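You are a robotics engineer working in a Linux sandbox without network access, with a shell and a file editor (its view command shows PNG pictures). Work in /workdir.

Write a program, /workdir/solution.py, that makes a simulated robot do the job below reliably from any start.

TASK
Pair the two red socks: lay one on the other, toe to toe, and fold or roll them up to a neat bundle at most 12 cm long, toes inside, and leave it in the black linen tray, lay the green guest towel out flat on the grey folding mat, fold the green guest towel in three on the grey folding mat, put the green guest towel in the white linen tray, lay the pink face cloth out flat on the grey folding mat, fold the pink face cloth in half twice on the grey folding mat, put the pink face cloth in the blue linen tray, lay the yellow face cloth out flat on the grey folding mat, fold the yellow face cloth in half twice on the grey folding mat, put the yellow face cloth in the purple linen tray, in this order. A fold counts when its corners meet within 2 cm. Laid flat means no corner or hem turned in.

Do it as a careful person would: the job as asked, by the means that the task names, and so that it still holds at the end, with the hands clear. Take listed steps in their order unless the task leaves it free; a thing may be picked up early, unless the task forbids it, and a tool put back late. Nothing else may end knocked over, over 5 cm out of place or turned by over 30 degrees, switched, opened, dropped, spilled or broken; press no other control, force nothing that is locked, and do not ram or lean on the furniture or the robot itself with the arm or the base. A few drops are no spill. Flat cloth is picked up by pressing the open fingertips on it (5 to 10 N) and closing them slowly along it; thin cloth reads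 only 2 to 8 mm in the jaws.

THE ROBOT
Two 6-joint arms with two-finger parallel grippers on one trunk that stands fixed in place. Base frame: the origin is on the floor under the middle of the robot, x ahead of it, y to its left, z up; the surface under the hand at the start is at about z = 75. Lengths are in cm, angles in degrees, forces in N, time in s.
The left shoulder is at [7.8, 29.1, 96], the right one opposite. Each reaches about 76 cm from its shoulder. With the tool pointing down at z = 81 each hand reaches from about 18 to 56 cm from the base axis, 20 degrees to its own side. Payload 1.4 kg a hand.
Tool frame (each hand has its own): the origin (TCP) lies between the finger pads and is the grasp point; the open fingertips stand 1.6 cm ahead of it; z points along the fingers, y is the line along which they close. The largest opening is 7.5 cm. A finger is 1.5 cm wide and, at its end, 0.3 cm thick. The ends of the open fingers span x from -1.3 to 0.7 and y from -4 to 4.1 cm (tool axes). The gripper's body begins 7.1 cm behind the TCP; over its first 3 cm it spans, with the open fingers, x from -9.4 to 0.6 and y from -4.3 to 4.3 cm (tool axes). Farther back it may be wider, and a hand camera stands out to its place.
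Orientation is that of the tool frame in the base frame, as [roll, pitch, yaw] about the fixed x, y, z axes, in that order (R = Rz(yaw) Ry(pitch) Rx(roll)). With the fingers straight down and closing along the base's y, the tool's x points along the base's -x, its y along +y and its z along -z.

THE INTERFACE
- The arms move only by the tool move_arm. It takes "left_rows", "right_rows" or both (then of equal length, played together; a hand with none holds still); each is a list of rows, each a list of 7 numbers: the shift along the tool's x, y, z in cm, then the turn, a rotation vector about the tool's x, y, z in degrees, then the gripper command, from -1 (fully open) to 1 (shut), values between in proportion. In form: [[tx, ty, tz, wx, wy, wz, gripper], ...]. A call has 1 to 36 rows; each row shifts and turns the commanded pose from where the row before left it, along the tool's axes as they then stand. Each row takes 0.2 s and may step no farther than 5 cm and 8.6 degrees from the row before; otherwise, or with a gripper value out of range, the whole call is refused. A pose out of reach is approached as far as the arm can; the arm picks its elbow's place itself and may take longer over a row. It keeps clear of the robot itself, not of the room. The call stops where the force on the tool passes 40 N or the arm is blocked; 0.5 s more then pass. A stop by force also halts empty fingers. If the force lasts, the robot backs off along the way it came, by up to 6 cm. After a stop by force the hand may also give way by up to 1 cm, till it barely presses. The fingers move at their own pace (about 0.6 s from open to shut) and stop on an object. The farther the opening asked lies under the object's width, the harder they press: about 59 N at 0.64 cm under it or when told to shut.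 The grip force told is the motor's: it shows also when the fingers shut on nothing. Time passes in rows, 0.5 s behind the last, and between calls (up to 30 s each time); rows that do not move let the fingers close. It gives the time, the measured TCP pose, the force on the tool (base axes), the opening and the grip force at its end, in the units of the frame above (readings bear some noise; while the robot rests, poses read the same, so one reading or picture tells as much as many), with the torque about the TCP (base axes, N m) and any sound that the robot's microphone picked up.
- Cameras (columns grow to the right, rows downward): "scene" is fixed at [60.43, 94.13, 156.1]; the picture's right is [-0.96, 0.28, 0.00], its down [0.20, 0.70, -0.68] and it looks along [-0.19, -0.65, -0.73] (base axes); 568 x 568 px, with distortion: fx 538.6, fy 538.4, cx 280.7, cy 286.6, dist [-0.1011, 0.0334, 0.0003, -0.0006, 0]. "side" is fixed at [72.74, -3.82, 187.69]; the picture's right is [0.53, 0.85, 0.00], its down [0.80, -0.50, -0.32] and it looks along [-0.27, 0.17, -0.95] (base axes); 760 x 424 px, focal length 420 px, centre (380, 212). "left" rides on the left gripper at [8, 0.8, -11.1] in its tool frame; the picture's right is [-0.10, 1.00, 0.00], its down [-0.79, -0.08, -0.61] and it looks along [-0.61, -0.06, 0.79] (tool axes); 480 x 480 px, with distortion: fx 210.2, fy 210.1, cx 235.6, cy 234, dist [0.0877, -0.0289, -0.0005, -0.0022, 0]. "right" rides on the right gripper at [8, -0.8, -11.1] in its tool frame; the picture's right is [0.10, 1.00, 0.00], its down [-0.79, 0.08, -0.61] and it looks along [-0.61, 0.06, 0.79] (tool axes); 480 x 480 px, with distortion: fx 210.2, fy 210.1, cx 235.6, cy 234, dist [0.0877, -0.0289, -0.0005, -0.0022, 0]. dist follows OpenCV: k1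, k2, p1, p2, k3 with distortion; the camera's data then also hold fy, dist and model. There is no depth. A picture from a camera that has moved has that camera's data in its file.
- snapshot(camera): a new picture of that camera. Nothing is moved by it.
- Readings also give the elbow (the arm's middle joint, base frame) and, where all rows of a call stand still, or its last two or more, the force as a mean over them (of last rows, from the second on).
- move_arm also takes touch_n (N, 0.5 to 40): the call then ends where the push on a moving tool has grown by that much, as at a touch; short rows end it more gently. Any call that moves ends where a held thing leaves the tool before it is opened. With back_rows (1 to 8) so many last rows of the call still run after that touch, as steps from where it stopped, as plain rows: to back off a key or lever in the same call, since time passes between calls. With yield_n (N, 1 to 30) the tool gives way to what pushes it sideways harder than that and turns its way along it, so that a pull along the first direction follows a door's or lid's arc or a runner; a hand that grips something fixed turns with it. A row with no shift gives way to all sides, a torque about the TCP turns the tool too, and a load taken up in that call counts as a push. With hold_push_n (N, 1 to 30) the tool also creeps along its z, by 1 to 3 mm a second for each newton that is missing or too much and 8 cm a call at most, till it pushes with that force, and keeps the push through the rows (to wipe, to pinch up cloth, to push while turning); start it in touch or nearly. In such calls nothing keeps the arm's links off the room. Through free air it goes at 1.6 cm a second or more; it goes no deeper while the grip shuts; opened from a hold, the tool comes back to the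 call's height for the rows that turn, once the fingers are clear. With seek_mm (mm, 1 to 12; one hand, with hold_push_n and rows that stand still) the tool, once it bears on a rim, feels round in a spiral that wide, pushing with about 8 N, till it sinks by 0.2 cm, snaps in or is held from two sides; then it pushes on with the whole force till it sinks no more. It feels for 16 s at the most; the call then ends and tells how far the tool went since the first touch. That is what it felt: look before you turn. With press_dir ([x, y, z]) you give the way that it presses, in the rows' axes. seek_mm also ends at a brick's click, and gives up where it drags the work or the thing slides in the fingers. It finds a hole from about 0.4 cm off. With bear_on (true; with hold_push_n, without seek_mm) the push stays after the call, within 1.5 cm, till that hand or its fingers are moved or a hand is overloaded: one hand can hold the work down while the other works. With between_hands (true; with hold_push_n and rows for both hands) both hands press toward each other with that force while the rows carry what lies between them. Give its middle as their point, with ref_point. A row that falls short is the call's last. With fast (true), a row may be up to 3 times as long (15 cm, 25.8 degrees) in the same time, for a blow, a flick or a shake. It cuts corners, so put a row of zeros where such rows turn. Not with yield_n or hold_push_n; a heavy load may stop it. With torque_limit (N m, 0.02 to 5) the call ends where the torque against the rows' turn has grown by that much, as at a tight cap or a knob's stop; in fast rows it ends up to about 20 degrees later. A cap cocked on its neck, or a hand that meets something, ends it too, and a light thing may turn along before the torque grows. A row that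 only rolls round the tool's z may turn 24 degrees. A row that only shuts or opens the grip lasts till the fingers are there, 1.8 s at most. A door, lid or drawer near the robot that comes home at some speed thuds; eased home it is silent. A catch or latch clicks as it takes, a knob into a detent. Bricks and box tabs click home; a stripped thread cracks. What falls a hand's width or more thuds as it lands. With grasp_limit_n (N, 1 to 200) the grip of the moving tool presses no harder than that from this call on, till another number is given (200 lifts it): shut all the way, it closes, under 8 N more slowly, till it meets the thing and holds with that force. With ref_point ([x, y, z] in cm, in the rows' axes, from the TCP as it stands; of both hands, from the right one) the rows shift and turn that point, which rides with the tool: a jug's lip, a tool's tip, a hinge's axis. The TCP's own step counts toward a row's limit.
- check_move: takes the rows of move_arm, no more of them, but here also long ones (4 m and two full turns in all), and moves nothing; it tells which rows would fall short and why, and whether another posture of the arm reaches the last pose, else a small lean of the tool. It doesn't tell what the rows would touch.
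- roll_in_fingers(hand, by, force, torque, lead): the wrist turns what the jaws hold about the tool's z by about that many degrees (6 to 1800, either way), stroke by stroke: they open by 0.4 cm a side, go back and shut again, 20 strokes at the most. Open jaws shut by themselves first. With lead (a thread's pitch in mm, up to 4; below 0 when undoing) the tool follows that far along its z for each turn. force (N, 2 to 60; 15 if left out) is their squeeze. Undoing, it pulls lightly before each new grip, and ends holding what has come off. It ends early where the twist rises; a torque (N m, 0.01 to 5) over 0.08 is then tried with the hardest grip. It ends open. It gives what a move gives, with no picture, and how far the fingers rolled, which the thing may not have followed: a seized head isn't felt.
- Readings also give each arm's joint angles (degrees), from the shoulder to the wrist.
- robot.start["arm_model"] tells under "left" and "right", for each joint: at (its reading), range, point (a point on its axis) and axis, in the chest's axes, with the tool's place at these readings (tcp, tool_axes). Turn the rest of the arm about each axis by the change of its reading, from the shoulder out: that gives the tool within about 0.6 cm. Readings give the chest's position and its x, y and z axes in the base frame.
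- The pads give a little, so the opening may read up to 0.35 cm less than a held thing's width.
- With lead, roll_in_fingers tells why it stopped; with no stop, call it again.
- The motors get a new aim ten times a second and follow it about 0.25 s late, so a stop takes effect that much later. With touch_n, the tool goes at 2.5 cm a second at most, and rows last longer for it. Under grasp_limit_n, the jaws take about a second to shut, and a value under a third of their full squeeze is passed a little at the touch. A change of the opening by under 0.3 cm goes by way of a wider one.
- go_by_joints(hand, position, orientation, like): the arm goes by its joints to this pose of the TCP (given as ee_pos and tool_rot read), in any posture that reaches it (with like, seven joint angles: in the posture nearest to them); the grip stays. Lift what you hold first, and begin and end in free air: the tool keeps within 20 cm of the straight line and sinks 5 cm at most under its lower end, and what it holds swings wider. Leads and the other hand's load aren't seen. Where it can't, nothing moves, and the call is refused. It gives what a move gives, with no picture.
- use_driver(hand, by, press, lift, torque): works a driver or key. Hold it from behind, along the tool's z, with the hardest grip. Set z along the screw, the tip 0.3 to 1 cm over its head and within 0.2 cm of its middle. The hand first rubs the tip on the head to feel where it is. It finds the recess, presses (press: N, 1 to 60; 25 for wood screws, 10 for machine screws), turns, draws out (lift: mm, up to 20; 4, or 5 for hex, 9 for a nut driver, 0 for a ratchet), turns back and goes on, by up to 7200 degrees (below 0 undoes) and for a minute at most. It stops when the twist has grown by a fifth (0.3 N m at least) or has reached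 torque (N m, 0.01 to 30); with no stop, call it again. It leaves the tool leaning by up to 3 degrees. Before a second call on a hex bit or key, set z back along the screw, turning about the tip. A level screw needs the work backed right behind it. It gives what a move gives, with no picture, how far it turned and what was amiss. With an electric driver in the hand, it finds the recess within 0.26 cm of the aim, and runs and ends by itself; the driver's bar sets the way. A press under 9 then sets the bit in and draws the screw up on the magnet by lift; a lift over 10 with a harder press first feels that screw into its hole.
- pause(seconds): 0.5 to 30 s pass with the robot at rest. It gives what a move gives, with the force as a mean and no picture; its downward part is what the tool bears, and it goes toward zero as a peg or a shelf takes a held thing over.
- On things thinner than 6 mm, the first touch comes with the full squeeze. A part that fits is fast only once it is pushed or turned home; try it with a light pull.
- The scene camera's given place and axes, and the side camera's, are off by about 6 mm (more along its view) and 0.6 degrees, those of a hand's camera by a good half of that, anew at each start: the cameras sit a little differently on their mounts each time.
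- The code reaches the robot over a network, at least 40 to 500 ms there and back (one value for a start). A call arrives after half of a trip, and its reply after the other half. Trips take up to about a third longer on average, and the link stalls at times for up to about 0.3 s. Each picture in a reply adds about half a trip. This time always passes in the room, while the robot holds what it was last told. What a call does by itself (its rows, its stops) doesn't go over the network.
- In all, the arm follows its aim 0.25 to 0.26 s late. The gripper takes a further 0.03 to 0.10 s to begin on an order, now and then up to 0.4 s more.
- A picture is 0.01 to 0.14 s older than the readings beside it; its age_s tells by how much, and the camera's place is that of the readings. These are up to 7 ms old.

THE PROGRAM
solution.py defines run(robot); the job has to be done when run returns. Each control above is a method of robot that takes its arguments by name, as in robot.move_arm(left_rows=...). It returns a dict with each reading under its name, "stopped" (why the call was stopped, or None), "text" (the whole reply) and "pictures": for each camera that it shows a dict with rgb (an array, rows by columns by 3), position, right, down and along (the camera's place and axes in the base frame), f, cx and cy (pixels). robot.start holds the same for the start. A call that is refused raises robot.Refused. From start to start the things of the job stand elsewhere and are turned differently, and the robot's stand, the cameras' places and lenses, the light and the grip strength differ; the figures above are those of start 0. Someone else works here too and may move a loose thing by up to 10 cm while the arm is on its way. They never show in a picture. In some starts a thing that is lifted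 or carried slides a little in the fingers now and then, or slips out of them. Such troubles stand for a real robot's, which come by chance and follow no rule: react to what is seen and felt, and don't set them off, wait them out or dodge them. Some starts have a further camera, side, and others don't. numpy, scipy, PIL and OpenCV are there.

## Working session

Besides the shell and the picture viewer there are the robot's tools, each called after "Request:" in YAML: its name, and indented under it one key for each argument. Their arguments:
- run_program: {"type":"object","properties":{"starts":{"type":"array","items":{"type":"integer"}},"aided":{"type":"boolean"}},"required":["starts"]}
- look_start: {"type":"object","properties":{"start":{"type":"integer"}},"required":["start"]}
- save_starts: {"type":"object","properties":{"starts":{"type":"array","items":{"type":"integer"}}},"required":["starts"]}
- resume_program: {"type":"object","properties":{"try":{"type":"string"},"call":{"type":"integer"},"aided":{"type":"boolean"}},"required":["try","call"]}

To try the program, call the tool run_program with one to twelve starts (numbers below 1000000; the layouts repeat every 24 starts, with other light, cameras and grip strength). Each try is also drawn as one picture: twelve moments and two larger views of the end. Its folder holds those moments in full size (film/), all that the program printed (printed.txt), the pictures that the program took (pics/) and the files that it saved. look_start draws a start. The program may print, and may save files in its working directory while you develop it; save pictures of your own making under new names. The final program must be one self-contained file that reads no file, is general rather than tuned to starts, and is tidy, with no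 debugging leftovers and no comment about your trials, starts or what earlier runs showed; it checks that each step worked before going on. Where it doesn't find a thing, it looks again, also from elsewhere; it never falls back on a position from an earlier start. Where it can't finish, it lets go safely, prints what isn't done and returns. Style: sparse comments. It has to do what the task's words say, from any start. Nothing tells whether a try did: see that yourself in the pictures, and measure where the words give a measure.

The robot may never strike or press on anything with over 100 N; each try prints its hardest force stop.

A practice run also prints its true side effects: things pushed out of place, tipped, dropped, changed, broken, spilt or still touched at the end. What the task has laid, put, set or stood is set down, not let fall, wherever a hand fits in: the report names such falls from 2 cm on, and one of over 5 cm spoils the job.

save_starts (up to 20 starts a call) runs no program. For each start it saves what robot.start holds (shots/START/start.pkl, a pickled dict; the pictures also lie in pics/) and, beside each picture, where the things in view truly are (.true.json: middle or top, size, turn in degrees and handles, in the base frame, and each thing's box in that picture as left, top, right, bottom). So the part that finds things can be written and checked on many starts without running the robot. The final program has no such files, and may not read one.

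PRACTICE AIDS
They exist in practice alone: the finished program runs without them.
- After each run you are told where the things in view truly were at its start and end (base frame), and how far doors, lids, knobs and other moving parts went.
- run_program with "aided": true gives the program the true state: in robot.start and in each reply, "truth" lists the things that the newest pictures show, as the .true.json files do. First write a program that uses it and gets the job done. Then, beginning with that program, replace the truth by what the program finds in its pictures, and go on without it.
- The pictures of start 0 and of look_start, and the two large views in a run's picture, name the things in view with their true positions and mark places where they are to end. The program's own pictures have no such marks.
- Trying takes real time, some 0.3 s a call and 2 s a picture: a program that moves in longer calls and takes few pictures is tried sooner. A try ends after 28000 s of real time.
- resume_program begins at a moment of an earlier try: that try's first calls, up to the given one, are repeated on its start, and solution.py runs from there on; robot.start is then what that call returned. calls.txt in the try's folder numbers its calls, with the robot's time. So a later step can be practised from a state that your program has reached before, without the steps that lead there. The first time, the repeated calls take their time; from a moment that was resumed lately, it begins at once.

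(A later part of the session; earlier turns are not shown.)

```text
truly, at the start (base frame, cm): linen sock top [70.8, 25.8, 75.4], turned -108.0 degrees; red sock middle [26.4, -6.8, 75.7], its own corners (two of the hem, then the upper outer ends) [[18.1, -18.8, 75.8], [32.3, -9.7, 75.8], [31.0, 7.7, 75.8], [25.4, 6.9, 76.0]], the middle of its top edge [25.0, -9.3, 75.4], 100% lying open; red sock middle [43.8, -9.3, 75.7], its own corners (two of the hem, then the upper outer ends) [[38.0, -22.6, 75.8], [50.2, -11.1, 75.8], [45.6, 5.8, 75.8], [40.2, 4.0, 76.0]], the middle of its top edge [42.9, -12.0, 75.4], 100% lying open; green guest towel middle [59.7, 0.3, 77.1], its own corners [[61.7, 6.8, 75.3], [69.2, 0.7, 75.7], [52.6, -10.5, 75.4], [47.9, 8.1, 75.6]], 31% lying open; grey folding mat top [34.0, -7.8, 75.3], turned 90.0 degrees; linen towel top [33.0, 23.7, 75.4], turned -90.0 degrees; pink face cloth middle [39.0, -41.2, 76.9], its own corners [[33.3, -33.3, 75.9], [36.5, -42.2, 75.3], [33.0, -51.6, 75.1], [38.4, -31.2, 75.4]], 33% lying open; linen pink top [26.0, 41.4, 75.4], turned -90.0 degrees; yellow face cloth middle [57.6, -28.4, 76.8], its own corners [[66.7, -23.5, 75.5], [63.3, -33.5, 75.3], [57.2, -40.6, 75.3], [59.4, -19.1, 75.3]], 33% lying open; linen yellow top [43.7, 41.6, 75.4], turned -91.0 degrees; white linen tray middle [33.0, 23.7, 76.5], turned -90.0 degrees; blue linen tray middle [26.0, 41.4, 76.5], turned -90.0 degrees
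truly, at the end (base frame, cm): linen sock top [70.8, 25.8, 75.4], turned -108.0 degrees; red sock middle [69.3, 26.2, 77.3], its own corners (two of the hem, then the upper outer ends) [[69.2, 22.7, 76.8], [68.1, 30.3, 80.4], [66.1, 29.9, 75.7], [65.5, 24.4, 75.7]], the middle of its top edge [66.5, 23.9, 78.4], 33% lying open; red sock middle [69.4, 25.7, 77.1], its own corners (two of the hem, then the upper outer ends) [[66.0, 22.3, 77.0], [66.1, 29.1, 79.3], [66.4, 29.2, 76.3], [65.9, 24.0, 76.3]], the middle of its top edge [69.7, 24.6, 77.9], 29% lying open; green guest towel middle [31.6, 22.3, 76.3], its own corners [[43.6, 15.4, 77.9], [18.6, 19.1, 77.1], [20.1, 31.6, 76.3], [45.2, 27.9, 75.7]], 37% lying open; grey folding mat top [34.0, -7.8, 75.3], turned 90.0 degrees; linen towel top [32.8, 23.2, 75.4], turned -91.0 degrees; pink face cloth middle [25.6, 41.8, 76.9], its own corners [[20.2, 35.3, 75.8], [20.2, 36.1, 76.3], [19.5, 36.6, 76.8], [19.9, 37.2, 77.5]], 26% lying open; linen pink top [26.0, 41.4, 75.4], turned -90.0 degrees; yellow face cloth middle [32.0, -3.5, 76.7], its own corners [[36.0, -3.2, 75.6], [29.9, -17.5, 75.6], [36.3, -9.9, 75.6], [39.1, 5.5, 75.8]], 39% lying open; linen yellow top [43.7, 41.6, 75.4], turned -91.0 degrees; white linen tray middle [32.8, 23.2, 76.5], turned -91.0 degrees; blue linen tray middle [26.0, 41.4, 76.5], turned -90.0 degrees; address label middle [37.5, 58.0, 82.5], turned -90.0 degrees; label feeder middle [40.1, 58.0, 78.7], turned -90.0 degrees; purple linen tray middle [43.7, 41.6, 76.5], turned -91.0 degrees; red tape gun middle [35.3, 72.9, 77.9], turned 2.0 degrees

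start 197: the program ran to its end; ended at 1502 s after 565 calls; force stops 1, the hardest at 45 N; side effects: wash yellow is still touched; picture: runs/042_start197/film.png
truly, at the start (base frame, cm): linen sock top [65.7, 47.6, 75.4], turned 157.0 degrees; red sock middle [26.6, 19.3, 75.7], its own corners (two of the hem, then the upper outer ends) [[18.6, 7.2, 75.8], [32.6, 16.5, 75.8], [30.8, 34.0, 75.8], [25.2, 33.0, 76.0]], the middle of its top edge [25.3, 16.8, 75.4], 100% lying open; red sock middle [42.3, 18.8, 75.7], its own corners (two of the hem, then the upper outer ends) [[36.2, 5.6, 75.8], [48.7, 16.9, 75.8], [44.3, 33.9, 75.8], [38.9, 32.2, 76.0]], the middle of its top edge [41.4, 16.1, 75.4], 100% lying open; green guest towel middle [60.9, 28.8, 77.1], its own corners [[61.9, 36.7, 75.3], [70.2, 30.3, 75.7], [55.8, 18.3, 75.4], [48.8, 35.5, 75.7]], 31% lying open; grey folding mat top [34.0, 17.2, 75.3], turned 90.0 degrees; linen towel top [33.0, 48.7, 75.4], turned -90.0 degrees; pink face cloth middle [38.6, -16.2, 77.2], its own corners [[32.7, -8.4, 76.1], [35.3, -17.4, 75.3], [43.7, -20.0, 78.8], [37.5, -6.0, 75.3]], 26% lying open; linen pink top [25.1, 66.9, 75.4], turned -93.0 degrees; yellow face cloth middle [56.9, -5.3, 76.9], its own corners [[66.5, -2.8, 77.2], [63.9, -9.9, 75.7], [54.1, -17.8, 76.0], [58.6, 2.9, 75.5]], 31% lying open; linen yellow top [44.0, 66.4, 75.4], turned -90.0 degrees; white linen tray middle [33.0, 48.7, 76.5], turned -90.0 degrees
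truly, at the end (base frame, cm): linen sock top [65.7, 47.6, 75.4], turned 157.0 degrees; red sock middle [65.3, 45.9, 77.4], its own corners (two of the hem, then the upper outer ends) [[66.1, 44.5, 76.8], [62.0, 49.0, 80.1], [62.6, 48.5, 75.6], [63.2, 43.0, 75.6]], the middle of its top edge [63.2, 42.4, 77.8], 34% lying open; red sock middle [65.8, 46.0, 77.4], its own corners (two of the hem, then the upper outer ends) [[63.0, 45.3, 76.6], [61.2, 47.8, 79.3], [62.4, 48.3, 76.2], [62.7, 43.2, 76.3]], the middle of its top edge [65.3, 43.4, 77.6], 28% lying open; green guest towel middle [33.0, 50.0, 76.5], its own corners [[43.8, 42.3, 78.7], [21.0, 44.7, 77.5], [21.0, 56.7, 76.5], [45.9, 54.1, 77.3]], 33% lying open; grey folding mat top [34.0, 17.2, 75.3], turned 90.0 degrees; linen towel top [34.4, 51.0, 75.4], turned -89.0 degrees; pink face cloth middle [25.3, 67.6, 76.8], its own corners [[19.7, 61.5, 77.0], [19.8, 62.4, 77.7], [18.7, 63.7, 77.8], [18.8, 62.5, 76.4]], 27% lying open; linen pink top [25.4, 67.5, 75.4], turned -89.0 degrees; yellow face cloth middle [30.3, 2.4, 76.6], its own corners [[26.2, -3.4, 77.7], [24.6, -2.8, 75.7], [25.4, -4.2, 76.2], [25.0, -4.6, 77.2]], 26% lying open; linen yellow top [44.6, 67.8, 75.4], turned -89.0 degrees
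truly, parts that move: light switch rocker turns from -7 (shut) to 7 (open) degrees: -7 at the start, -7 to -7 on the way, -7 at the end

start 201: the program ran to its end; ended at 1227 s after 540 calls; force stops 0; side effects: none; picture: runs/042_start201/film.png
truly, at the start (base frame, cm): linen sock top [65.2, 23.1, 75.4], turned -129.0 degrees; red sock middle [27.1, -4.6, 75.7], its own corners (two of the hem, then the upper outer ends) [[19.4, -16.9, 75.8], [33.2, -7.3, 75.8], [31.1, 10.1, 75.8], [25.5, 9.0, 76.0]], the middle of its top edge [25.8, -7.2, 75.4], 100% lying open; red sock middle [43.8, -6.8, 75.7], its own corners (two of the hem, then the upper outer ends) [[38.0, -20.2, 75.8], [50.2, -8.6, 75.8], [45.5, 8.3, 75.8], [40.1, 6.4, 76.0]], the middle of its top edge [42.9, -9.6, 75.4], 100% lying open; green guest towel middle [59.7, 0.8, 77.0], its own corners [[64.9, 10.5, 75.3], [69.6, 0.4, 75.6], [52.5, -7.5, 75.4], [48.7, 9.9, 75.6]], 33% lying open; grey folding mat top [34.0, -7.8, 75.3], turned 90.0 degrees; linen towel top [33.0, 23.7, 75.4], turned -90.0 degrees; pink face cloth middle [40.2, -39.7, 77.0], its own corners [[32.8, -34.2, 76.1], [37.2, -41.6, 75.3], [37.8, -51.3, 75.2], [36.0, -32.6, 76.5]], 29% lying open; linen pink top [26.0, 41.4, 75.4], turned -90.0 degrees; yellow face cloth middle [61.9, -25.9, 76.9], its own corners [[71.4, -22.3, 77.6], [69.4, -31.3, 75.3], [55.9, -37.2, 75.3], [65.7, -20.5, 75.9]], 35% lying open; linen yellow top [44.0, 41.4, 75.4], turned -90.0 degrees; white linen tray middle [33.0, 23.7, 76.5], turned -90.0 degrees; blue linen tray middle [26.0, 41.4, 76.5], turned -90.0 degrees; purple linen tray middle [44.0, 41.4, 76.5], turned -90.0 degrees; black linen tray middle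 [65.2, 23.1, 76.5], turned -129.0 degrees
truly, at the end (base frame, cm): linen sock top [65.2, 23.1, 75.4], turned -129.0 degrees; red sock middle [64.1, 23.8, 77.2], its own corners (two of the hem, then the upper outer ends) [[63.4, 23.4, 76.8], [62.1, 28.1, 79.9], [60.3, 26.0, 75.8], [60.3, 20.3, 75.6]], the middle of its top edge [60.7, 22.0, 77.2], 35% lying open; red sock middle [64.0, 22.9, 76.9], its own corners (two of the hem, then the upper outer ends) [[60.1, 25.6, 76.4], [61.0, 26.1, 78.9], [59.9, 25.4, 76.1], [59.8, 20.3, 76.9]], the middle of its top edge [64.1, 21.2, 76.7], 31% lying open; green guest towel middle [31.8, 24.1, 76.4], its own corners [[20.1, 18.2, 76.7], [44.1, 20.6, 76.5], [44.6, 29.3, 77.5], [20.9, 28.4, 79.1]], 36% lying open; grey folding mat top [34.0, -7.8, 75.3], turned 90.0 degrees; linen towel top [33.0, 23.7, 75.4], turned -90.0 degrees; pink face cloth middle [26.2, 40.6, 76.7], its own corners [[20.9, 34.1, 77.3], [21.3, 34.4, 77.8], [20.0, 36.1, 77.9], [21.1, 34.5, 76.4]], 28% lying open; linen pink top [26.0, 41.4, 75.4], turned -90.0 degrees; yellow face cloth middle [44.1, 40.6, 76.7], its own corners [[38.9, 34.2, 77.1], [38.6, 35.5, 78.1], [38.2, 35.1, 75.7], [39.3, 34.0, 76.6]], 27% lying open; linen yellow top [44.0, 41.4, 75.4], turned -90.0 degrees; blue linen tray middle [26.0, 41.4, 76.5], turned -90.0 degrees; address label middle [37.5, 58.0, 82.5], turned -90.0 degrees; label feeder middle [40.1, 58.0, 78.7], turned -90.0 degrees; purple linen tray middle [44.0, 41.4, 76.5], turned -90.0 degrees; white linen tray middle [33.0, 23.7, 76.5], turned -90.0 degrees; red tape gun middle [35.4, 72.9, 77.9], turned 2.0 degrees
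truly, parts that move: brown carton back bottom flap turns from 90 (shut) to 0 (open) degrees: 0 at the start, 0 to 0 on the way, 0 at the end; brown carton back wall turns from 90 (shut) to 0 (open) degrees: 178 at the start, 178 to 178 on the way, 178 at the end; brown carton right bottom flap turns from 90 (shut) to 0 (open) degrees: -0 at the start, -0 to -0 on the way, -0 at the end; brown carton right wall turns from 90 (shut) to 0 (open) degrees: 2 at the start, 2 to 2 on the way, 2 at the end

start 204: the program ran to its end; ended at 1263 s after 530 calls; force stops 0; side effects: none; picture: runs/042_start204/film.png
truly, at the start (base frame, cm): linen sock top [66.9, 57.2, 75.4], turned -135.0 degrees; red sock middle [27.5, 13.7, 75.7], its own corners (two of the hem, then the upper outer ends) [[21.7, 0.3, 75.8], [33.9, 11.9, 75.8], [29.2, 28.8, 75.8], [23.8, 26.9, 76.0]], the middle of its top edge [26.6, 11.0, 75.4], 100% lying open; red sock middle [43.4, 11.8, 75.7], its own corners (two of the hem, then the upper outer ends) [[37.3, -1.5, 75.8], [49.8, 9.9, 75.8], [45.4, 26.9, 75.9], [40.0, 25.1, 76.0]], the middle of its top edge [42.5, 9.1, 75.4], 100% lying open; green guest towel middle [62.0, 19.7, 77.0], its own corners [[61.1, 28.0, 75.3], [71.0, 23.5, 75.9], [57.5, 8.1, 75.4], [48.2, 23.3, 76.9]], 33% lying open; grey folding mat top [34.0, 12.2, 75.3], turned 90.0 degrees; linen towel top [33.0, 43.7, 75.4], turned -90.0 degrees; pink face cloth middle [34.8, -20.5, 77.1], its own corners [[26.2, -17.2, 76.7], [31.3, -22.8, 75.3], [36.9, -18.7, 79.5], [30.2, -11.5, 76.4]], 24% lying open; linen pink top [26.0, 61.4, 75.4], turned -90.0 degrees; yellow face cloth middle [58.6, -10.7, 76.8], its own corners [[67.3, -5.6,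 76.9], [65.8, -14.2, 75.3], [58.1, -23.1, 75.5], [61.1, -1.5, 75.3]], 34% lying open; linen yellow top [44.0, 61.4, 75.4], turned -90.0 degrees; white linen tray middle [33.0, 43.7, 76.5], turned -90.0 degrees
truly, at the end (base frame, cm): linen sock top [66.9, 57.2, 75.4], turned -135.0 degrees; red sock middle [66.4, 55.9, 77.1], its own corners (two of the hem, then the upper outer ends) [[67.5, 55.6, 76.8], [62.0, 57.8, 79.0], [62.1, 57.4, 75.7], [64.3, 52.1, 75.6]], the middle of its top edge [65.1, 51.8, 77.4], 35% lying open; red sock middle [66.5, 56.0, 77.1], its own corners (two of the hem, then the upper outer ends) [[65.5, 56.1, 77.0], [61.4, 56.8, 78.1], [62.1, 57.2, 76.1], [64.1, 52.3, 76.3]], the middle of its top edge [65.9, 52.6, 76.4], 31% lying open; green guest towel middle [33.6, 43.6, 76.5], its own corners [[20.9, 40.0, 77.6], [46.0, 38.6, 77.1], [46.4, 50.0, 76.8], [21.2, 50.1, 78.0]], 32% lying open; grey folding mat top [34.0, 12.2, 75.3], turned 90.0 degrees; linen towel top [32.7, 44.1, 75.4], turned -91.0 degrees; pink face cloth middle [25.7, 60.2, 76.6], its own corners [[19.6, 55.9, 77.7], [20.3, 55.1, 75.7], [20.5, 54.1, 77.2], [19.8, 54.3, 77.7]], 27% lying open; linen pink top [26.0, 61.4, 75.4], turned -90.0 degrees; yellow face cloth middle [44.2, 60.9, 76.8], its own corners [[47.4, 54.7, 77.8], [49.8, 54.5, 76.0], [49.6, 54.3, 76.6], [49.3, 54.8, 77.5]], 26% lying open; linen yellow top [44.0, 61.4, 75.4], turned -90.0 degrees; blue linen tray middle [26.0, 61.4, 76.5], turned -90.0 degrees; white linen tray middle [32.7, 44.1, 76.5], turned -91.0 degrees; purple linen tray middle [44.0, 61.4, 76.5], turned -90.0 degrees; address label middle [37.5, 78.0, 82.5], turned -90.0 degrees; label feeder middle [40.1, 78.0, 78.7], turned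 -90.0 degrees
truly, parts that move: light switch rocker turns from -7 (shut) to 7 (open) degrees: -7 at the start, -7 to -7 on the way, -7 at the end

start 206: the program ran to its end; ended at 1318 s after 566 calls; force stops 3, the hardest at 40 N; side effects: none; picture: runs/042_start206/film.png
truly, at the start (base frame, cm): linen sock top [65.9, 35.8, 75.4], turned 130.0 degrees; red sock middle [27.0, 2.8, 75.7], its own corners (two of the hem, then the upper outer ends) [[19.9, -10.0, 75.8], [33.1, 0.4, 75.8], [30.2, 17.6, 75.8], [24.6, 16.3, 76.0]], the middle of its top edge [25.8, 0.1, 75.4], 100% lying open; red sock middle [42.9, -1.9, 75.7], its own corners (two of the hem, then the upper outer ends) [[36.2, -14.8, 75.8], [49.1, -4.0, 75.8], [45.6, 13.1, 75.9], [40.1, 11.6, 76.0]], the middle of its top edge [41.8, -4.5, 75.4], 100% lying open; green guest towel middle [61.7, 7.5, 77.1], its own corners [[64.1, 15.4, 75.3], [71.2, 7.9, 75.7], [54.6, -2.4, 75.4], [50.3, 15.0, 75.6]], 32% lying open; grey folding mat top [34.0, 2.2, 75.3], turned 90.0 degrees; linen towel top [33.0, 33.7, 75.4], turned -90.0 degrees; pink face cloth middle [35.2, -30.5, 77.7], its own corners [[29.1, -23.0, 75.9], [31.4, -31.5, 75.3], [40.0, -32.8, 77.8], [34.1, -20.9, 76.0]], 22% lying open; linen pink top [24.4, 56.0, 75.4], turned -87.0 degrees; yellow face cloth middle [60.7, -23.0, 76.9], its own corners [[70.9, -19.5, 76.4], [66.7, -28.5, 75.3], [57.1, -35.0, 75.8], [64.2, -15.0, 75.3]], 34% lying open; linen yellow top [42.8, 51.8, 75.4], turned -87.0 degrees; white linen tray middle [33.0, 33.7, 76.5], turned -90.0 degrees; purple linen tray middle [42.8, 51.8, 76.5], turned -87.0 degrees; black linen tray middle [65.9, 35.8, 76.5], turned 130.0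 degrees; blue linen tray middle [24.4, 56.0, 76.5], turned -87.0 degrees
truly, at the end (base frame, cm): linen sock top [65.9, 35.8, 75.4], turned 130.0 degrees; red sock middle [65.4, 34.9, 77.3], its own corners (two of the hem, then the upper outer ends) [[65.9, 34.6, 77.0], [61.4, 38.4, 79.1], [62.8, 35.3, 75.5], [63.9, 30.9, 75.7]], the middle of its top edge [62.7, 32.5, 76.9], 35% lying open; red sock middle [65.7, 34.4, 77.1], its own corners (two of the hem, then the upper outer ends) [[61.6, 35.3, 76.7], [60.8, 36.5, 78.9], [62.3, 35.9, 75.7], [63.0, 31.2, 76.5]], the middle of its top edge [65.8, 32.6, 77.0], 29% lying open; green guest towel middle [33.7, 34.3, 76.4], its own corners [[45.5, 28.2, 77.0], [20.8, 32.2, 77.7], [22.2, 41.2, 78.3], [46.7, 37.8, 78.5]], 34% lying open; grey folding mat top [34.0, 2.2, 75.3], turned 90.0 degrees; linen towel top [32.3, 34.6, 75.4], turned -91.0 degrees; pink face cloth middle [24.6, 55.3, 76.6], its own corners [[18.8, 50.7, 78.2], [18.7, 50.3, 75.7], [19.0, 48.5, 76.0], [19.0, 48.7, 77.2]], 27% lying open; linen pink top [24.4, 56.0, 75.4], turned -87.0 degrees; yellow face cloth middle [42.7, 51.8, 76.7], its own corners [[36.8, 45.3, 76.9], [38.0, 45.0, 77.4], [37.2, 46.9, 77.9], [36.5, 46.9, 76.0]], 28% lying open; linen yellow top [42.8, 51.8, 75.4], turned -87.0 degrees; blue linen tray middle [24.4, 56.0, 76.5], turned -87.0 degrees; white linen tray middle [32.3, 34.6, 76.5], turned -91.0 degrees; address label middle [37.5, 68.0, 82.5], turned -90.0 degrees; purple linen tray middle [42.8, 51.8, 76.5], turned -87.0 degrees; label feeder middle [40.1, 68.0, 78.7], turned -90.0 degrees; red tape gun middle [35.4, 82.9, 77.9], turned 2.0 degrees
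truly, parts that move: light switch rocker turns from -7 (shut) to 7 (open) degrees: -7 at the start, -7 to -7 on the way, -7 at the end; brown carton right bottom flap turns from 90 (shut) to 0 (open) degrees: -0 at the start, -0 to -0 on the way, -0 at the end

start 209: the program ran to its end; ended at 1469 s after 547 calls; force stops 0; side effects: wash green is still touched; picture: runs/042_start209/film.png
truly, at the start (base frame, cm): linen sock top [67.5, 3.3, 75.4], turned -131.0 degrees; red sock middle [26.9, -27.9, 75.7], its own corners (two of the hem, then the upper outer ends) [[18.6, -39.9, 75.8], [32.9, -30.8, 75.8], [31.5, -13.4, 75.8], [25.9, -14.2, 76.0]], the middle of its top edge [25.5, -30.4, 75.4], 100% lying open; red sock middle [43.8, -26.8, 75.7], its own corners (two of the hem, then the upper outer ends) [[37.2, -39.7, 75.9], [50.1, -28.9, 75.9], [46.2, -11.8, 75.9], [40.8, -13.4, 76.0]], the middle of its top edge [42.8, -29.5, 75.4], 100% lying open; green guest towel middle [61.5, -21.6, 77.9], its own corners [[62.5, -14.4, 75.3], [69.8, -21.3, 75.8], [54.2, -32.7, 75.4], [65.0, -16.0, 80.0]], 21% lying open; grey folding mat top [34.0, -27.8, 75.3], turned 90.0 degrees; linen towel top [33.0, 3.7, 75.4], turned -90.0 degrees; pink face cloth middle [34.3, -59.9, 77.0], its own corners [[27.6, -53.7, 76.0], [31.1, -61.5, 75.3], [30.6, -71.0, 75.4], [30.7, -52.1, 76.8]], 29% lying open; linen pink top [26.0, 21.4, 75.4], turned -90.0 degrees; yellow face cloth middle [60.6, -47.1, 76.9], its own corners [[70.2, -43.7, 77.5], [68.0, -52.5, 75.3], [54.5, -58.5, 75.3], [64.3, -41.6, 76.0]], 35% lying open; linen yellow top [45.0, 21.8, 75.4], turned -91.0 degrees; address label middle [37.5, 38.0, 82.5], turned -90.0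 degrees; label feeder middle [40.1, 38.0, 78.7], turned -90.0 degrees; blue linen tray middle [26.0, 21.4, 76.5], turned -90.0 degrees; purple linen tray middle [45.0, 21.8, 76.5], turned -91.0 degrees; red tape gun middle [35.3, 52.9, 77.9], turned 2.0 degrees; white linen tray middle [33.0, 3.7, 76.5], turned -90.0 degrees
truly, at the end (base frame, cm): linen sock top [67.5, 3.3, 75.4], turned -131.0 degrees; red sock middle [65.6, 1.9, 77.4], its own corners (two of the hem, then the upper outer ends) [[64.0, 0.4, 76.4], [66.7, 4.4, 81.6], [64.0, 6.0, 75.8], [61.2, 1.1, 75.7]], the middle of its top edge [62.8, 1.1, 77.7], 29% lying open; red sock middle [65.8, 2.4, 77.1], its own corners (two of the hem, then the upper outer ends) [[61.4, 3.7, 76.0], [64.4, 5.6, 81.4], [64.7, 5.6, 76.0], [62.1, 0.8, 76.8]], the middle of its top edge [66.4, 1.1, 77.3], 30% lying open; green guest towel middle [32.7, -28.9, 76.5], its own corners [[30.6, -30.4, 76.1], [29.1, -9.6, 76.8], [23.5, -46.0, 80.3], [46.6, -43.0, 75.8]], 59% lying open; grey folding mat top [34.0, -27.8, 75.3], turned 90.0 degrees; linen towel top [32.9, 3.1, 75.4], turned -93.0 degrees; pink face cloth middle [34.3, -60.0, 77.0], its own corners [[27.6, -53.7, 76.0], [31.1, -61.5, 75.3], [30.6, -71.0, 75.3], [30.2, -52.6, 76.0]], 29% lying open; linen pink top [26.0, 21.4, 75.4], turned -90.0 degrees; yellow face cloth middle [60.4, -47.1, 76.8], its own corners [[70.1, -43.4, 77.4], [68.0, -52.5, 75.3], [54.5, -58.6, 75.3], [63.6, -41.9, 75.9]], 36% lying open; linen yellow top [45.0, 21.8, 75.4], turned -91.0 degrees; white linen tray middle [32.9, 3.1, 76.5], turned -93.0 degrees; address label middle [37.5, 38.0, 82.5], turned -90.0 degrees; red tape gun middle [35.3, 52.9, 77.9], turned 2.0 degrees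; label feeder middle [40.1, 38.0, 78.7], turned -90.0 degrees; blue linen tray middle [26.0, 21.4, 76.5], turned -90.0 degrees; brown carton right bottom flap middle [25.7, 69.5, 75.4], turned to -0.0 degrees (shut 90.0, open 0.0)
truly, parts that move: brown carton right bottom flap turns from 90 (shut) to 0 (open) degrees: -0 at the start, -0 to -0 on the way, -0 at the end; brown carton back bottom flap turns from 90 (shut) to 0 (open) degrees: 0 at the start, 0 to 0 on the way, 0 at the end; brown carton right wall turns from 90 (shut) to 0 (open) degrees: 2 at the start, 2 to 2 on the way, 2 at the end; light switch rocker turns from -7 (shut) to 7 (open) degrees: -7 at the start, -7 to -7 on the way, -7 at the end

start 211: the program ran to its end; ended at 1345 s after 501 calls; force stops 0; side effects: wash yellow is still touched; picture: runs/042_start211/film.png
truly, at the start (base frame, cm): linen sock top [62.9, 57.9, 75.4], turned -178.0 degrees; red sock middle [27.0, 11.6, 75.7], its own corners (two of the hem, then the upper outer ends) [[20.2, -1.3, 75.9], [33.2, 9.4, 75.8], [29.7, 26.6, 75.9], [24.2, 25.1, 76.0]], the middle of its top edge [25.9, 9.0, 75.4], 100% lying open; red sock middle [41.9, 14.7, 75.7], its own corners (two of the hem, then the upper outer ends) [[35.6, 1.6, 75.9], [48.2, 12.8, 75.8], [44.0, 29.8, 75.8], [38.6, 28.1, 76.0]], the middle of its top edge [40.9, 12.0, 75.4], 100% lying open; green guest towel middle [66.9, 24.9, 77.6], its own corners [[72.6, 33.4, 75.3], [74.5, 22.1, 75.7], [54.6, 16.7, 75.4], [72.4, 28.7, 79.6]], 23% lying open; grey folding mat top [34.0, 17.2, 75.3], turned 90.0 degrees; linen towel top [30.8, 48.1, 75.4], turned -91.0 degrees; pink face cloth middle [31.1, -16.1, 77.4], its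 own corners [[24.8, -8.4, 76.1], [27.8, -17.6, 75.3], [34.7, -17.6, 79.5], [29.7, -6.2, 76.1]], 24% lying open; linen pink top [23.6, 68.4, 75.4], turned -91.0 degrees; yellow face cloth middle [57.3, -4.0, 76.9], its own corners [[66.7, -0.7, 77.3], [64.4, -8.7, 75.9], [55.7, -16.4, 76.2], [58.6, 4.4, 75.3]], 31% lying open; linen yellow top [43.4, 66.5, 75.4], turned -91.0 degrees; white linen tray middle [30.8, 48.1, 76.5], turned -91.0 degrees; purple linen tray middle [43.4, 66.5, 76.5], turned -91.0 degrees; blue linen tray middle [23.6, 68.4, 76.5], turned -91.0 degrees
truly, at the end (base frame, cm): linen sock top [62.9, 57.9, 75.4], turned -178.0 degrees; red sock middle [61.8, 55.7, 77.1], its own corners (two of the hem, then the upper outer ends) [[64.0, 55.3, 76.7], [57.1, 57.5, 78.3], [57.7, 57.4, 75.7], [59.7, 53.5, 75.5]], the middle of its top edge [60.5, 51.5, 78.0], 40% lying open; red sock middle [62.0, 55.8, 77.1], its own corners (two of the hem, then the upper outer ends) [[61.9, 55.9, 76.8], [56.5, 56.4, 77.8], [57.8, 56.7, 76.2], [60.3, 52.1, 75.6]], the middle of its top edge [61.0, 52.0, 76.8], 31% lying open; green guest towel middle [31.5, 48.4, 76.4], its own corners [[44.2, 54.5, 77.3], [18.9, 54.3, 78.2], [19.1, 43.6, 76.6], [44.7, 43.4, 76.7]], 34% lying open; grey folding mat top [34.0, 17.2, 75.3], turned 90.0 degrees; linen towel top [30.8, 48.1, 75.4], turned -91.0 degrees; pink face cloth middle [23.5, 68.9, 76.8], its own corners [[18.1, 62.9, 75.7], [18.5, 62.5, 76.6], [17.5, 62.9, 77.0], [17.7, 64.0, 78.2]], 27% lying open; linen pink top [23.6, 68.4, 75.4], turned -91.0 degrees; yellow face cloth middle [48.8, 9.9, 88.0], its own corners [[49.6, 21.5, 77.4], [46.5, -1.6, 78.4], [50.6, 2.4, 101.1], [51.6, 21.3, 94.2]], 22% lying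 open; linen yellow top [43.4, 66.5, 75.4], turned -91.0 degrees; light switch rocker middle [83.4, 5.0, 119.3], turned to -7.0 degrees (shut -7.0, open 7.0); white linen tray middle [30.8, 48.1, 76.5], turned -91.0 degrees
truly, parts that move: light switch rocker turns from -7 (shut) to 7 (open) degrees: -7 at the start, -7 to -7 on the way, -7 at the end

start 213: the program ran to its end; ended at 291 s after 141 calls; force stops 15, the hardest at 40 N; side effects: none; picture: runs/042_start213/film.png
truly, at the start (base frame, cm): linen sock top [63.5, 8.7, 75.4], turned -88.0 degrees; red sock middle [27.5, -17.9, 75.7], its own corners (two of the hem, then the upper outer ends) [[20.9, -30.8, 75.8], [33.8, -20.0, 75.8], [30.0, -2.9, 75.8], [24.5, -4.5, 76.0]], the middle of its top edge [26.5, -20.6, 75.4], 100% lying open; red sock middle [43.7, -21.2, 75.7], its own corners (two of the hem, then the upper outer ends) [[37.2, -34.0, 75.9], [50.0, -23.2, 75.8], [46.0, -6.1, 75.8], [40.5, -7.8, 76.0]], the middle of its top edge [42.8, -23.9, 75.4], 100% lying open; green guest towel middle [61.5, -11.6, 77.9], its own corners [[62.5, -4.4, 75.3], [69.8, -11.3, 75.8], [54.2, -22.8, 75.4], [65.0, -6.0, 80.0]], 21% lying open; grey folding mat top [34.0, -17.8, 75.3], turned 90.0 degrees; linen towel top [33.0, 12.6, 75.4], turned -90.0 degrees; pink face cloth middle [30.9, -51.1, 76.9], its own corners [[24.0, -45.1, 76.0], [27.5, -53.1, 75.3], [27.1, -62.0, 75.5], [28.0, -42.5, 76.4]], 29% lying open; linen pink top [24.6, 35.8, 75.4], turned 91.0 degrees; yellow face cloth middle [59.8, -42.5, 76.9], its own corners [[69.1, -39.5, 77.6], [65.8, -47.4, 75.3], [58.5, -54.5, 76.2], [61.8, -34.5, 75.3]], 29% lying open; linen yellow top [43.6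, 32.2, 75.4], turned -87.0 degrees; white linen tray middle [33.0, 12.6, 76.5], turned -90.0 degrees; blue linen tray middle [24.6, 35.8, 76.5], turned 91.0 degrees; purple linen tray middle [43.6, 32.2, 76.5], turned -87.0 degrees; black linen tray middle [63.5, 8.7, 76.5], turned -88.0 degrees
truly, at the end (base frame, cm): linen sock top [63.5, 8.7, 75.4], turned -88.0 degrees; red sock middle [27.4, -14.6, 77.9], its own corners (two of the hem, then the upper outer ends) [[24.1, -22.4, 84.6], [27.1, -15.8, 76.4], [30.3, -1.4, 75.8], [25.4, -3.0, 76.0]], the middle of its top edge [26.1, -18.4, 76.4], 59% lying open; red sock middle [29.3, -7.6, 76.4], its own corners (two of the hem, then the upper outer ends) [[26.2, -16.8, 75.4], [34.1, -10.9, 75.7], [32.7, 3.8, 78.4], [28.0, 3.7, 76.1]], the middle of its top edge [27.5, -9.8, 76.1], 78% lying open; green guest towel middle [61.5, -11.6, 77.9], its own corners [[62.5, -4.4, 75.3], [69.8, -11.3, 75.8], [54.2, -22.8, 75.4], [65.0, -6.0, 80.0]], 21% lying open; grey folding mat top [34.0, -17.8, 75.3], turned 90.0 degrees; linen towel top [33.0, 12.6, 75.4], turned -90.0 degrees; pink face cloth middle [30.9, -51.1, 76.9], its own corners [[24.0, -45.1, 76.0], [27.5, -53.1, 75.3], [27.1, -62.0, 75.5], [28.0, -42.5, 76.4]], 29% lying open; linen pink top [24.6, 35.8, 75.4], turned 91.0 degrees; yellow face cloth middle [59.8, -42.5, 76.9], its own corners [[69.1, -39.5, 77.6], [65.8, -47.4, 75.3], [58.5, -54.5, 76.2], [61.8, -34.5, 75.3]], 29% lying open; linen yellow top [43.6, 32.2, 75.4], turned -87.0 degrees; address label middle [37.5, 48.0, 82.5], turned -90.0 degrees; blue linen tray middle [24.6, 35.8, 76.5], turned 91.0 degrees; label feeder middle [40.1, 48.0, 78.7], turned -90.0 degrees; red tape gun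 middle [35.4, 62.9, 77.9], turned 2.0 degrees; purple linen tray middle [43.6, 32.2, 76.5], turned -87.0 degrees; brown carton right bottom flap middle [25.8, 79.5, 75.4], turned to -0.0 degrees (shut 90.0, open 0.0)
truly, parts that move: brown carton right bottom flap turns from 90 (shut) to 0 (open) degrees: -0 at the start, -0 to -0 on the way, -0 at the end

start 214: the program ran to its end; ended at 305 s after 118 calls; force stops 0; side effects: none; picture: runs/042_start214/film.png
truly, at the start (base frame, cm): linen sock top [64.4, 39.4, 75.4], turned 113.0 degrees; red sock middle [25.5, 5.6, 75.7], its own corners (two of the hem, then the upper outer ends) [[18.5, -7.2, 75.8], [31.7, 3.3, 75.8], [28.5, 20.5, 75.8], [23.0, 19.1, 76.0]], the middle of its top edge [24.3, 3.0, 75.4], 100% lying open; red sock middle [40.4, 11.3, 75.7], its own corners (two of the hem, then the upper outer ends) [[34.4, -1.9, 75.8], [46.8, 9.5, 75.8], [42.3, 26.4, 75.8], [36.9, 24.7, 76.0]], the middle of its top edge [39.5, 8.6, 75.4], 100% lying open; green guest towel middle [68.0, 14.7, 77.1], its own corners [[73.5, 23.1, 75.3], [77.0, 12.2, 76.0], [57.4, 8.1, 75.4], [63.0, 25.7, 75.3]], 30% lying open; grey folding mat top [34.0, 7.2, 75.3], turned 90.0 degrees; linen towel top [33.0, 38.7, 75.4], turned -90.0 degrees; pink face cloth middle [40.6, -26.0, 77.0], its own corners [[31.8, -23.2, 76.5], [37.3, -27.9, 75.3], [40.7, -26.5, 80.4], [35.4, -17.6, 75.7]], 26% lying open; linen pink top [23.9, 62.1, 75.4], turned 90.0 degrees; yellow face cloth middle [60.5, -16.0, 76.8], its own corners [[70.5, -14.6, 76.9], [67.2, -20.7, 75.5], [55.0, -27.9, 76.9], [64.4, -8.8, 75.5]], 32% lying open; linen yellow top [44.0, 56.4, 75.4], turned -90.0 degrees;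 white linen tray middle [33.0, 38.7, 76.5], turned -90.0 degrees; purple linen tray middle [44.0, 56.4, 76.5], turned -90.0 degrees; black linen tray middle [64.4, 39.4, 76.5], turned 113.0 degrees
truly, at the end (base frame, cm): linen sock top [64.4, 39.4, 75.4], turned 113.0 degrees; red sock middle [43.6, 4.0, 76.0], its own corners (two of the hem, then the upper outer ends) [[39.0, 11.3, 75.5], [50.0, 6.3, 75.9], [43.8, -9.8, 76.5], [39.8, -7.6, 76.1]], the middle of its top edge [43.2, 7.3, 76.2], 86% lying open; red sock middle [26.7, -1.3, 75.9], its own corners (two of the hem, then the upper outer ends) [[25.7, -13.6, 75.7], [31.6, -0.5, 75.6], [24.9, 12.8, 75.5], [28.6, 10.1, 76.1]], the middle of its top edge [25.9, -4.3, 75.4], 83% lying open; green guest towel middle [68.0, 14.7, 77.1], its own corners [[73.5, 23.1, 75.3], [77.0, 12.2, 76.0], [57.4, 8.1, 75.4], [63.0, 25.7, 75.3]], 30% lying open; grey folding mat top [34.0, 7.2, 75.3], turned 90.0 degrees; linen towel top [33.0, 38.7, 75.4], turned -90.0 degrees; pink face cloth middle [40.6, -26.0, 77.0], its own corners [[31.8, -23.2, 76.5], [37.3, -27.9, 75.3], [40.7, -26.5, 80.4], [35.4, -17.6, 75.7]], 26% lying open; linen pink top [23.9, 62.1, 75.4], turned 90.0 degrees; yellow face cloth middle [60.6, -15.9, 76.8], its own corners [[70.7, -14.7, 76.5], [67.2, -20.7, 75.4], [55.0, -27.9, 76.9], [64.4, -8.3, 75.3]], 32% lying open; linen yellow top [44.0, 56.4, 75.4], turned -90.0 degrees; blue linen tray middle [23.9, 62.1, 76.5], turned 90.0 degrees; white linen tray middle [33.0, 38.7, 76.5], turned -90.0 degrees; purple linen tray middle [44.0, 56.4, 76.5], turned -90.0 degrees; address label middle [37.5, 73.0, 82.5], turned -90.0 degrees; label feeder middle [40.1, 73.0, 78.7], turned -90.0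 degrees
truly, parts that move: light switch rocker turns from -7 (shut) to 7 (open) degrees: -7 at the start, -7 to -7 on the way, -7 at the end
Stopped: the red socks won't make a neat bundle. Not done: pairing the red socks and leaving them in the black tray; folding the green guest towel and putting it in the white tray; folding the pink face cloth and putting it in the blue tray; folding the yellow face cloth and putting it in the purple tray.
```

```bash
cd /workdir; export OMP_NUM_THREADS=1; for s in 213 214; do echo == $s; grep -v "close\|down" runs/042_start$s/say.txt | cut -c1-190 | head -60; done
```

```text
== 213
[#4 7/18] SOCKS look 183.12 28.8 [16.6,16.5,16.3,16.3,16.6]
[#4 7/18] stack 0.57 [47.5,-22.1] [31.2,-18.8]
[#9 18/87] shut [44.5,-8.9,76.0] [1.0,-0.8,5.0] 0.22 26.4 [39.3,-32.2,75.5] [-0.3,-0.4,5.3] 0.26 13.1
[#13 29/186] SOCKS look 206.36 29.02 [1.4,2.4,1.3,1.5,1.7]
[#17 38/278] shut [23.2,-27.9,75.8] [0.6,-0.3,5.4] 0.59 6.5
[#18 41/434]    ! stopped in row 8 (right hand): the force on the tool passed its limit at 40 N (the readings are from after the stop); the commanded pose is now the measured one
[#18 41/434] UPSET stopped in row 8 (right hand): the force on the tool passed its limit at 40 N (the readings are from after the stop); the commanded pose is now the measured one
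[#19 42/541]    ! stopped in row 3 (right hand): the held thing left the tool; the commanded pose is now the measured one
[#26 54/610] SOCKS look 175.16 23.61 [2.5,2.3,1.1,1.3,1.8]
[#30 66/1093] shut [28.7,-6.7,76.0] [1.3,-0.5,6.6] 0.44 11.9
[#31 68/1221]    ! stopped in row 5 (left hand): the force on the tool passed its limit at 40 N (the readings are from after the stop); the commanded pose is now the measured one
[#31 68/1221] UPSET stopped in row 5 (left hand): the force on the tool passed its limit at 40 N (the readings are from after the stop); the commanded pose is now the measured one
[#39 81/1605] SOCKS look 159.84 22.29 [2.0,2.1,1.3,1.7,1.8]
[#43 94/2103] shut [27.9,-23.0,75.7] [0.1,-1.2,5.6] 0.54 11.5
[#44 95/2191]    ! stopped in row 3 (right hand): the force on the tool passed its limit at 40 N (the readings are from after the stop); the commanded pose is now the measured one
[#44 95/2191] UPSET stopped in row 3 (right hand): the force on the tool passed its limit at 40 N (the readings are from after the stop); the commanded pose is now the measured one
[#51 107/2259] SOCKS look 151.4 23.83 [3.7,2.1,0.9,1.4,1.6]
[#55 122/2661] shut [28.7,-5.9,75.8] [-10.9,18.6,2.6] 4.7 8.5
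[#56 123/2711]    ! stopped in row 3 (left hand): the force on the tool passed its limit at 40 N (the readings are from after the stop); the commanded pose is now the measured one
[#56 123/2711] UPSET stopped in row 3 (left hand): the force on the tool passed its limit at 40 N (the readings are from after the stop); the commanded pose is now the measured one
[#58 129/2932]    ! stopped in row 4 (left hand): the force on the tool passed its limit at 40 N (the readings are from after the stop); the commanded pose is now the measured one
[#60 130/2988]    ! stopped in row 5 (left hand): the force on the tool passed its limit at 40 N (the readings are from after the stop); the commanded pose is now the measured one
[#63 133/3047]    ! stopped in row 5 (left hand): the force on the tool passed its limit at 40 N (the readings are from after the stop); the commanded pose is now the measured one
[#69 140/3089] SOCKS look 152.12 23.88 [3.6,2.2,0.8,1.3,1.6]
[#73 150/3256] shut [28.5,-6.7,75.9] [3.8,-2.7,4.6] 3.31 11.6
[#74 152/3304]    ! stopped in row 3 (left hand): the force on the tool passed its limit at 40 N (the readings are from after the stop); the commanded pose is now the measured one
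[#74 152/3304] UPSET stopped in row 3 (left hand): the force on the tool passed its limit at 40 N (the readings are from after the stop); the commanded pose is now the measured one
[#82 166/3432] SOCKS look 152.4 23.3 [3.9,2.0,0.8,1.4,1.6]
[#86 181/3701] shut [28.5,-6.1,76.0] [-8.9,16.2,2.6] 4.01 7.8
[#87 182/3733]    ! stopped in row 3 (left hand): the force on the tool passed its limit at 40 N (the readings are from after the stop); the commanded pose is now the measured one
[#87 182/3733] UPSET stopped in row 3 (left hand): the force on the tool passed its limit at 40 N (the readings are from after the stop); the commanded pose is now the measured one
[#88 185/3804]    ! stopped in row 8 (left hand): the force on the tool passed its limit at 40 N (the readings are from after the stop); the commanded pose is now the measured one
[#94 195/3823] SOCKS look 153.32 23.09 [4.7,2.0,0.8,1.5,1.6]
[#98 210/4071] shut [28.7,-6.1,76.1] [-9.1,15.6,2.8] 4.02 3.4
[#99 211/4109]    ! stopped in row 3 (left hand): the force on the tool passed its limit at 40 N (the readings are from after the stop); the commanded pose is now the measured one
[#99 211/4109] UPSET stopped in row 3 (left hand): the force on the tool passed its limit at 40 N (the readings are from after the stop); the commanded pose is now the measured one
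[#106 223/4181] SOCKS look 153.48 23.15 [5.1,2.0,0.8,1.4,1.6]
[#110 237/4425] shut [28.3,-8.1,75.9] [-0.8,-0.5,4.4] 0.46 13.8
[#111 240/4506]    ! stopped in row 10 (left hand): the force on the tool passed its limit at 40 N (the readings are from after the stop); the commanded pose is now the measured one
[#111 240/4506] UPSET stopped in row 10 (left hand): the force on the tool passed its limit at 40 N (the readings are from after the stop); the commanded pose is now the measured one
[#112 241/4554]    ! stopped in row 4 (left hand): the force on the tool passed its limit at 40 N (the readings are from after the stop); the commanded pose is now the measured one
[#114 248/4719]    ! stopped in row 3 (left hand): the force on the tool passed its limit at 40 N (the readings are from after the stop); the commanded pose is now the measured one
[#121 257/4768] SOCKS look 221.2 28.69 [8.2,5.2,6.3,6.3,7.3]
[#125 263/4861] SOCKS look 206.36 30.38 [11.0,8.5,6.3,7.2,8.8]
[#127 265/4907] SOCKS fold 205.12 32.11 [11.0,8.4,6.3,7.2,8.8]
[#131 271/5105] SOCKS fold 204.6 31.82 [11.1,8.4,6.3,7.2,8.8]
[#135 280/5444] shut [26.4,-23.7,75.7] [-0.2,-0.1,0.5] 0.4 0.1
[#137 284/5569]    ! stopped in row 3 (right hand): the force on the tool passed its limit at 40 N (the readings are from after the stop); the commanded pose is now the measured one
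[#140 287/5650] SOCKS fold 196.16 27.85 [11.0,8.6,6.3,7.2,8.7]
[#140 287/5650] UPSET the socks won't fold
[#141 291/5741] ABORT ",around)[:2]
             ~~~~~~~~~~~^^^^^^^^^^^^^^^
  File "solution.py",line 1064,in survey
    found = self.search(colour)
  File "solution.py",line 1053,in search
    for views in self.sweep():
                 ~~~~~~~~~~^^
  File "solution.py",line 1024,in sweep
    views = [self.look("scene")]
             ~~~~~~~~~^^^^^^^^^
== 214
[#2 4/10] SOCKS look 183.72 28.72 [16.8,16.3,15.0,15.0,16.2]
[#2 4/11] stack 2.91 [43.7,10.5] [28.5,4.4]
[#7 16/76] shut [39.5,23.9,75.4] [0.2,0.7,5.3] 0.31 11.8 [35.6,0.4,75.4] [-1.0,-0.8,3.9] 0.26 24.8
[#11 27/190] SOCKS look 192.92 28.63 [1.5,1.8,1.1,1.8,1.2]
[#13 29/196] SOCKS fold 184.24 27.91 [1.5,1.8,1.1,1.8,1.2]
[#15 31/201] SOCKS fold 183.6 27.96 [1.5,1.8,1.1,1.8,1.2]
[#16 31/203] SOCKS fold 183.4 28.0 [1.5,1.8,1.1,1.8,1.2]
[#16 31/203] UPSET the socks won't fold
[#22 42/227] SOCKS look 193.72 28.7 [1.5,1.8,1.1,1.8,1.2]
[#26 52/326] shut [25.9,17.3,75.6] [0.6,0.4,5.5] 0.4 11.7
[#30 64/457] SOCKS look 181.84 28.26 [1.9,4.4,2.2,5.3,3.0]
[#34 75/559] shut [30.1,-10.7,75.8] [0.5,0.8,5.7] 0.23 28.9
[#38 88/660] SOCKS look 246.04 35.13 [15.3,7.3,35.2,32.1,3.8]
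[#42 99/734] shut [29.9,15.6,75.4] [0.4,-0.1,5.0] 0.38 11.5
[#46 109/813] SOCKS look 208.04 32.73 [5.3,6.7,8.4,13.3,5.1]
[#50 121/899] shut [36.9,-12.8,75.5] [-0.1,-0.4,4.5] 0.4 11.3
[#54 134/1027] SOCKS look 260.88 38.04 [9.6,17.4,34.4,32.4,12.1]
[#58 144/1083] shut [30.2,17.4,75.4] [0.7,0.1,5.6] 0.4 17.4
[#62 155/1167] SOCKS look 210.68 26.56 [11.7,11.3,9.6,5.1,6.9]
[#66 165/1236] shut [36.8,5.5,75.5] [-0.0,0.3,5.0] 0.55 13.3
[#70 176/1333] SOCKS look 210.32 29.54 [15.7,5.1,26.6,23.5,3.0]
[#74 188/1433] shut [30.0,-11.2,75.5] [-1.7,0.3,5.8] 0.61 11.9
[#75 191/1506] over [-0.0,-0.1,-0.2] [1.1,-2.0,-0.2] 0.58
[#78 196/1556] SOCKS fold 171.24 28.61 [15.9,5.4,26.3,23.1,2.1]
[#82 209/1611] shut [27.6,7.5,75.5] [0.1,2.2,5.8] 0.43 4.8
[#83 212/1652]    ! stopped in row 14 (right hand): the held thing left the tool; the commanded pose is now the measured one
[#84 214/1676] over [-0.0,-0.1,0.2] [-2.4,-1.0,-0.1] 0.41
[#87 220/1703] SOCKS fold 248.76 36.59 [20.6,8.6,17.8,20.5,12.6]
[#87 220/1703] UPSET the socks won't fold
[#93 232/1727] SOCKS look 258.76 36.64 [20.6,8.6,17.8,20.5,12.6]
[#97 242/1782] shut [29.0,2.2,75.5] [0.1,1.2,5.6] 0.27 11.6
[#101 253/1849] SOCKS look 146.64 26.54 [31.1,15.7,28.7,28.8,24.5]
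[#105 265/1893] shut [30.2,15.9,75.4] [-0.1,-0.3,5.4] 0.33 10.8
[#111 280/1961] SOCKS look 141.64 24.82 [13.1,16.1,38.6,37.2,19.1]
[#115 291/2026] shut [39.6,-8.9,75.4] [-0.4,-0.4,4.2] 0.41 11.7
[#117 299/2191] FAILED the red socks won't make a neat bundle
[#118 304/2288] END
```

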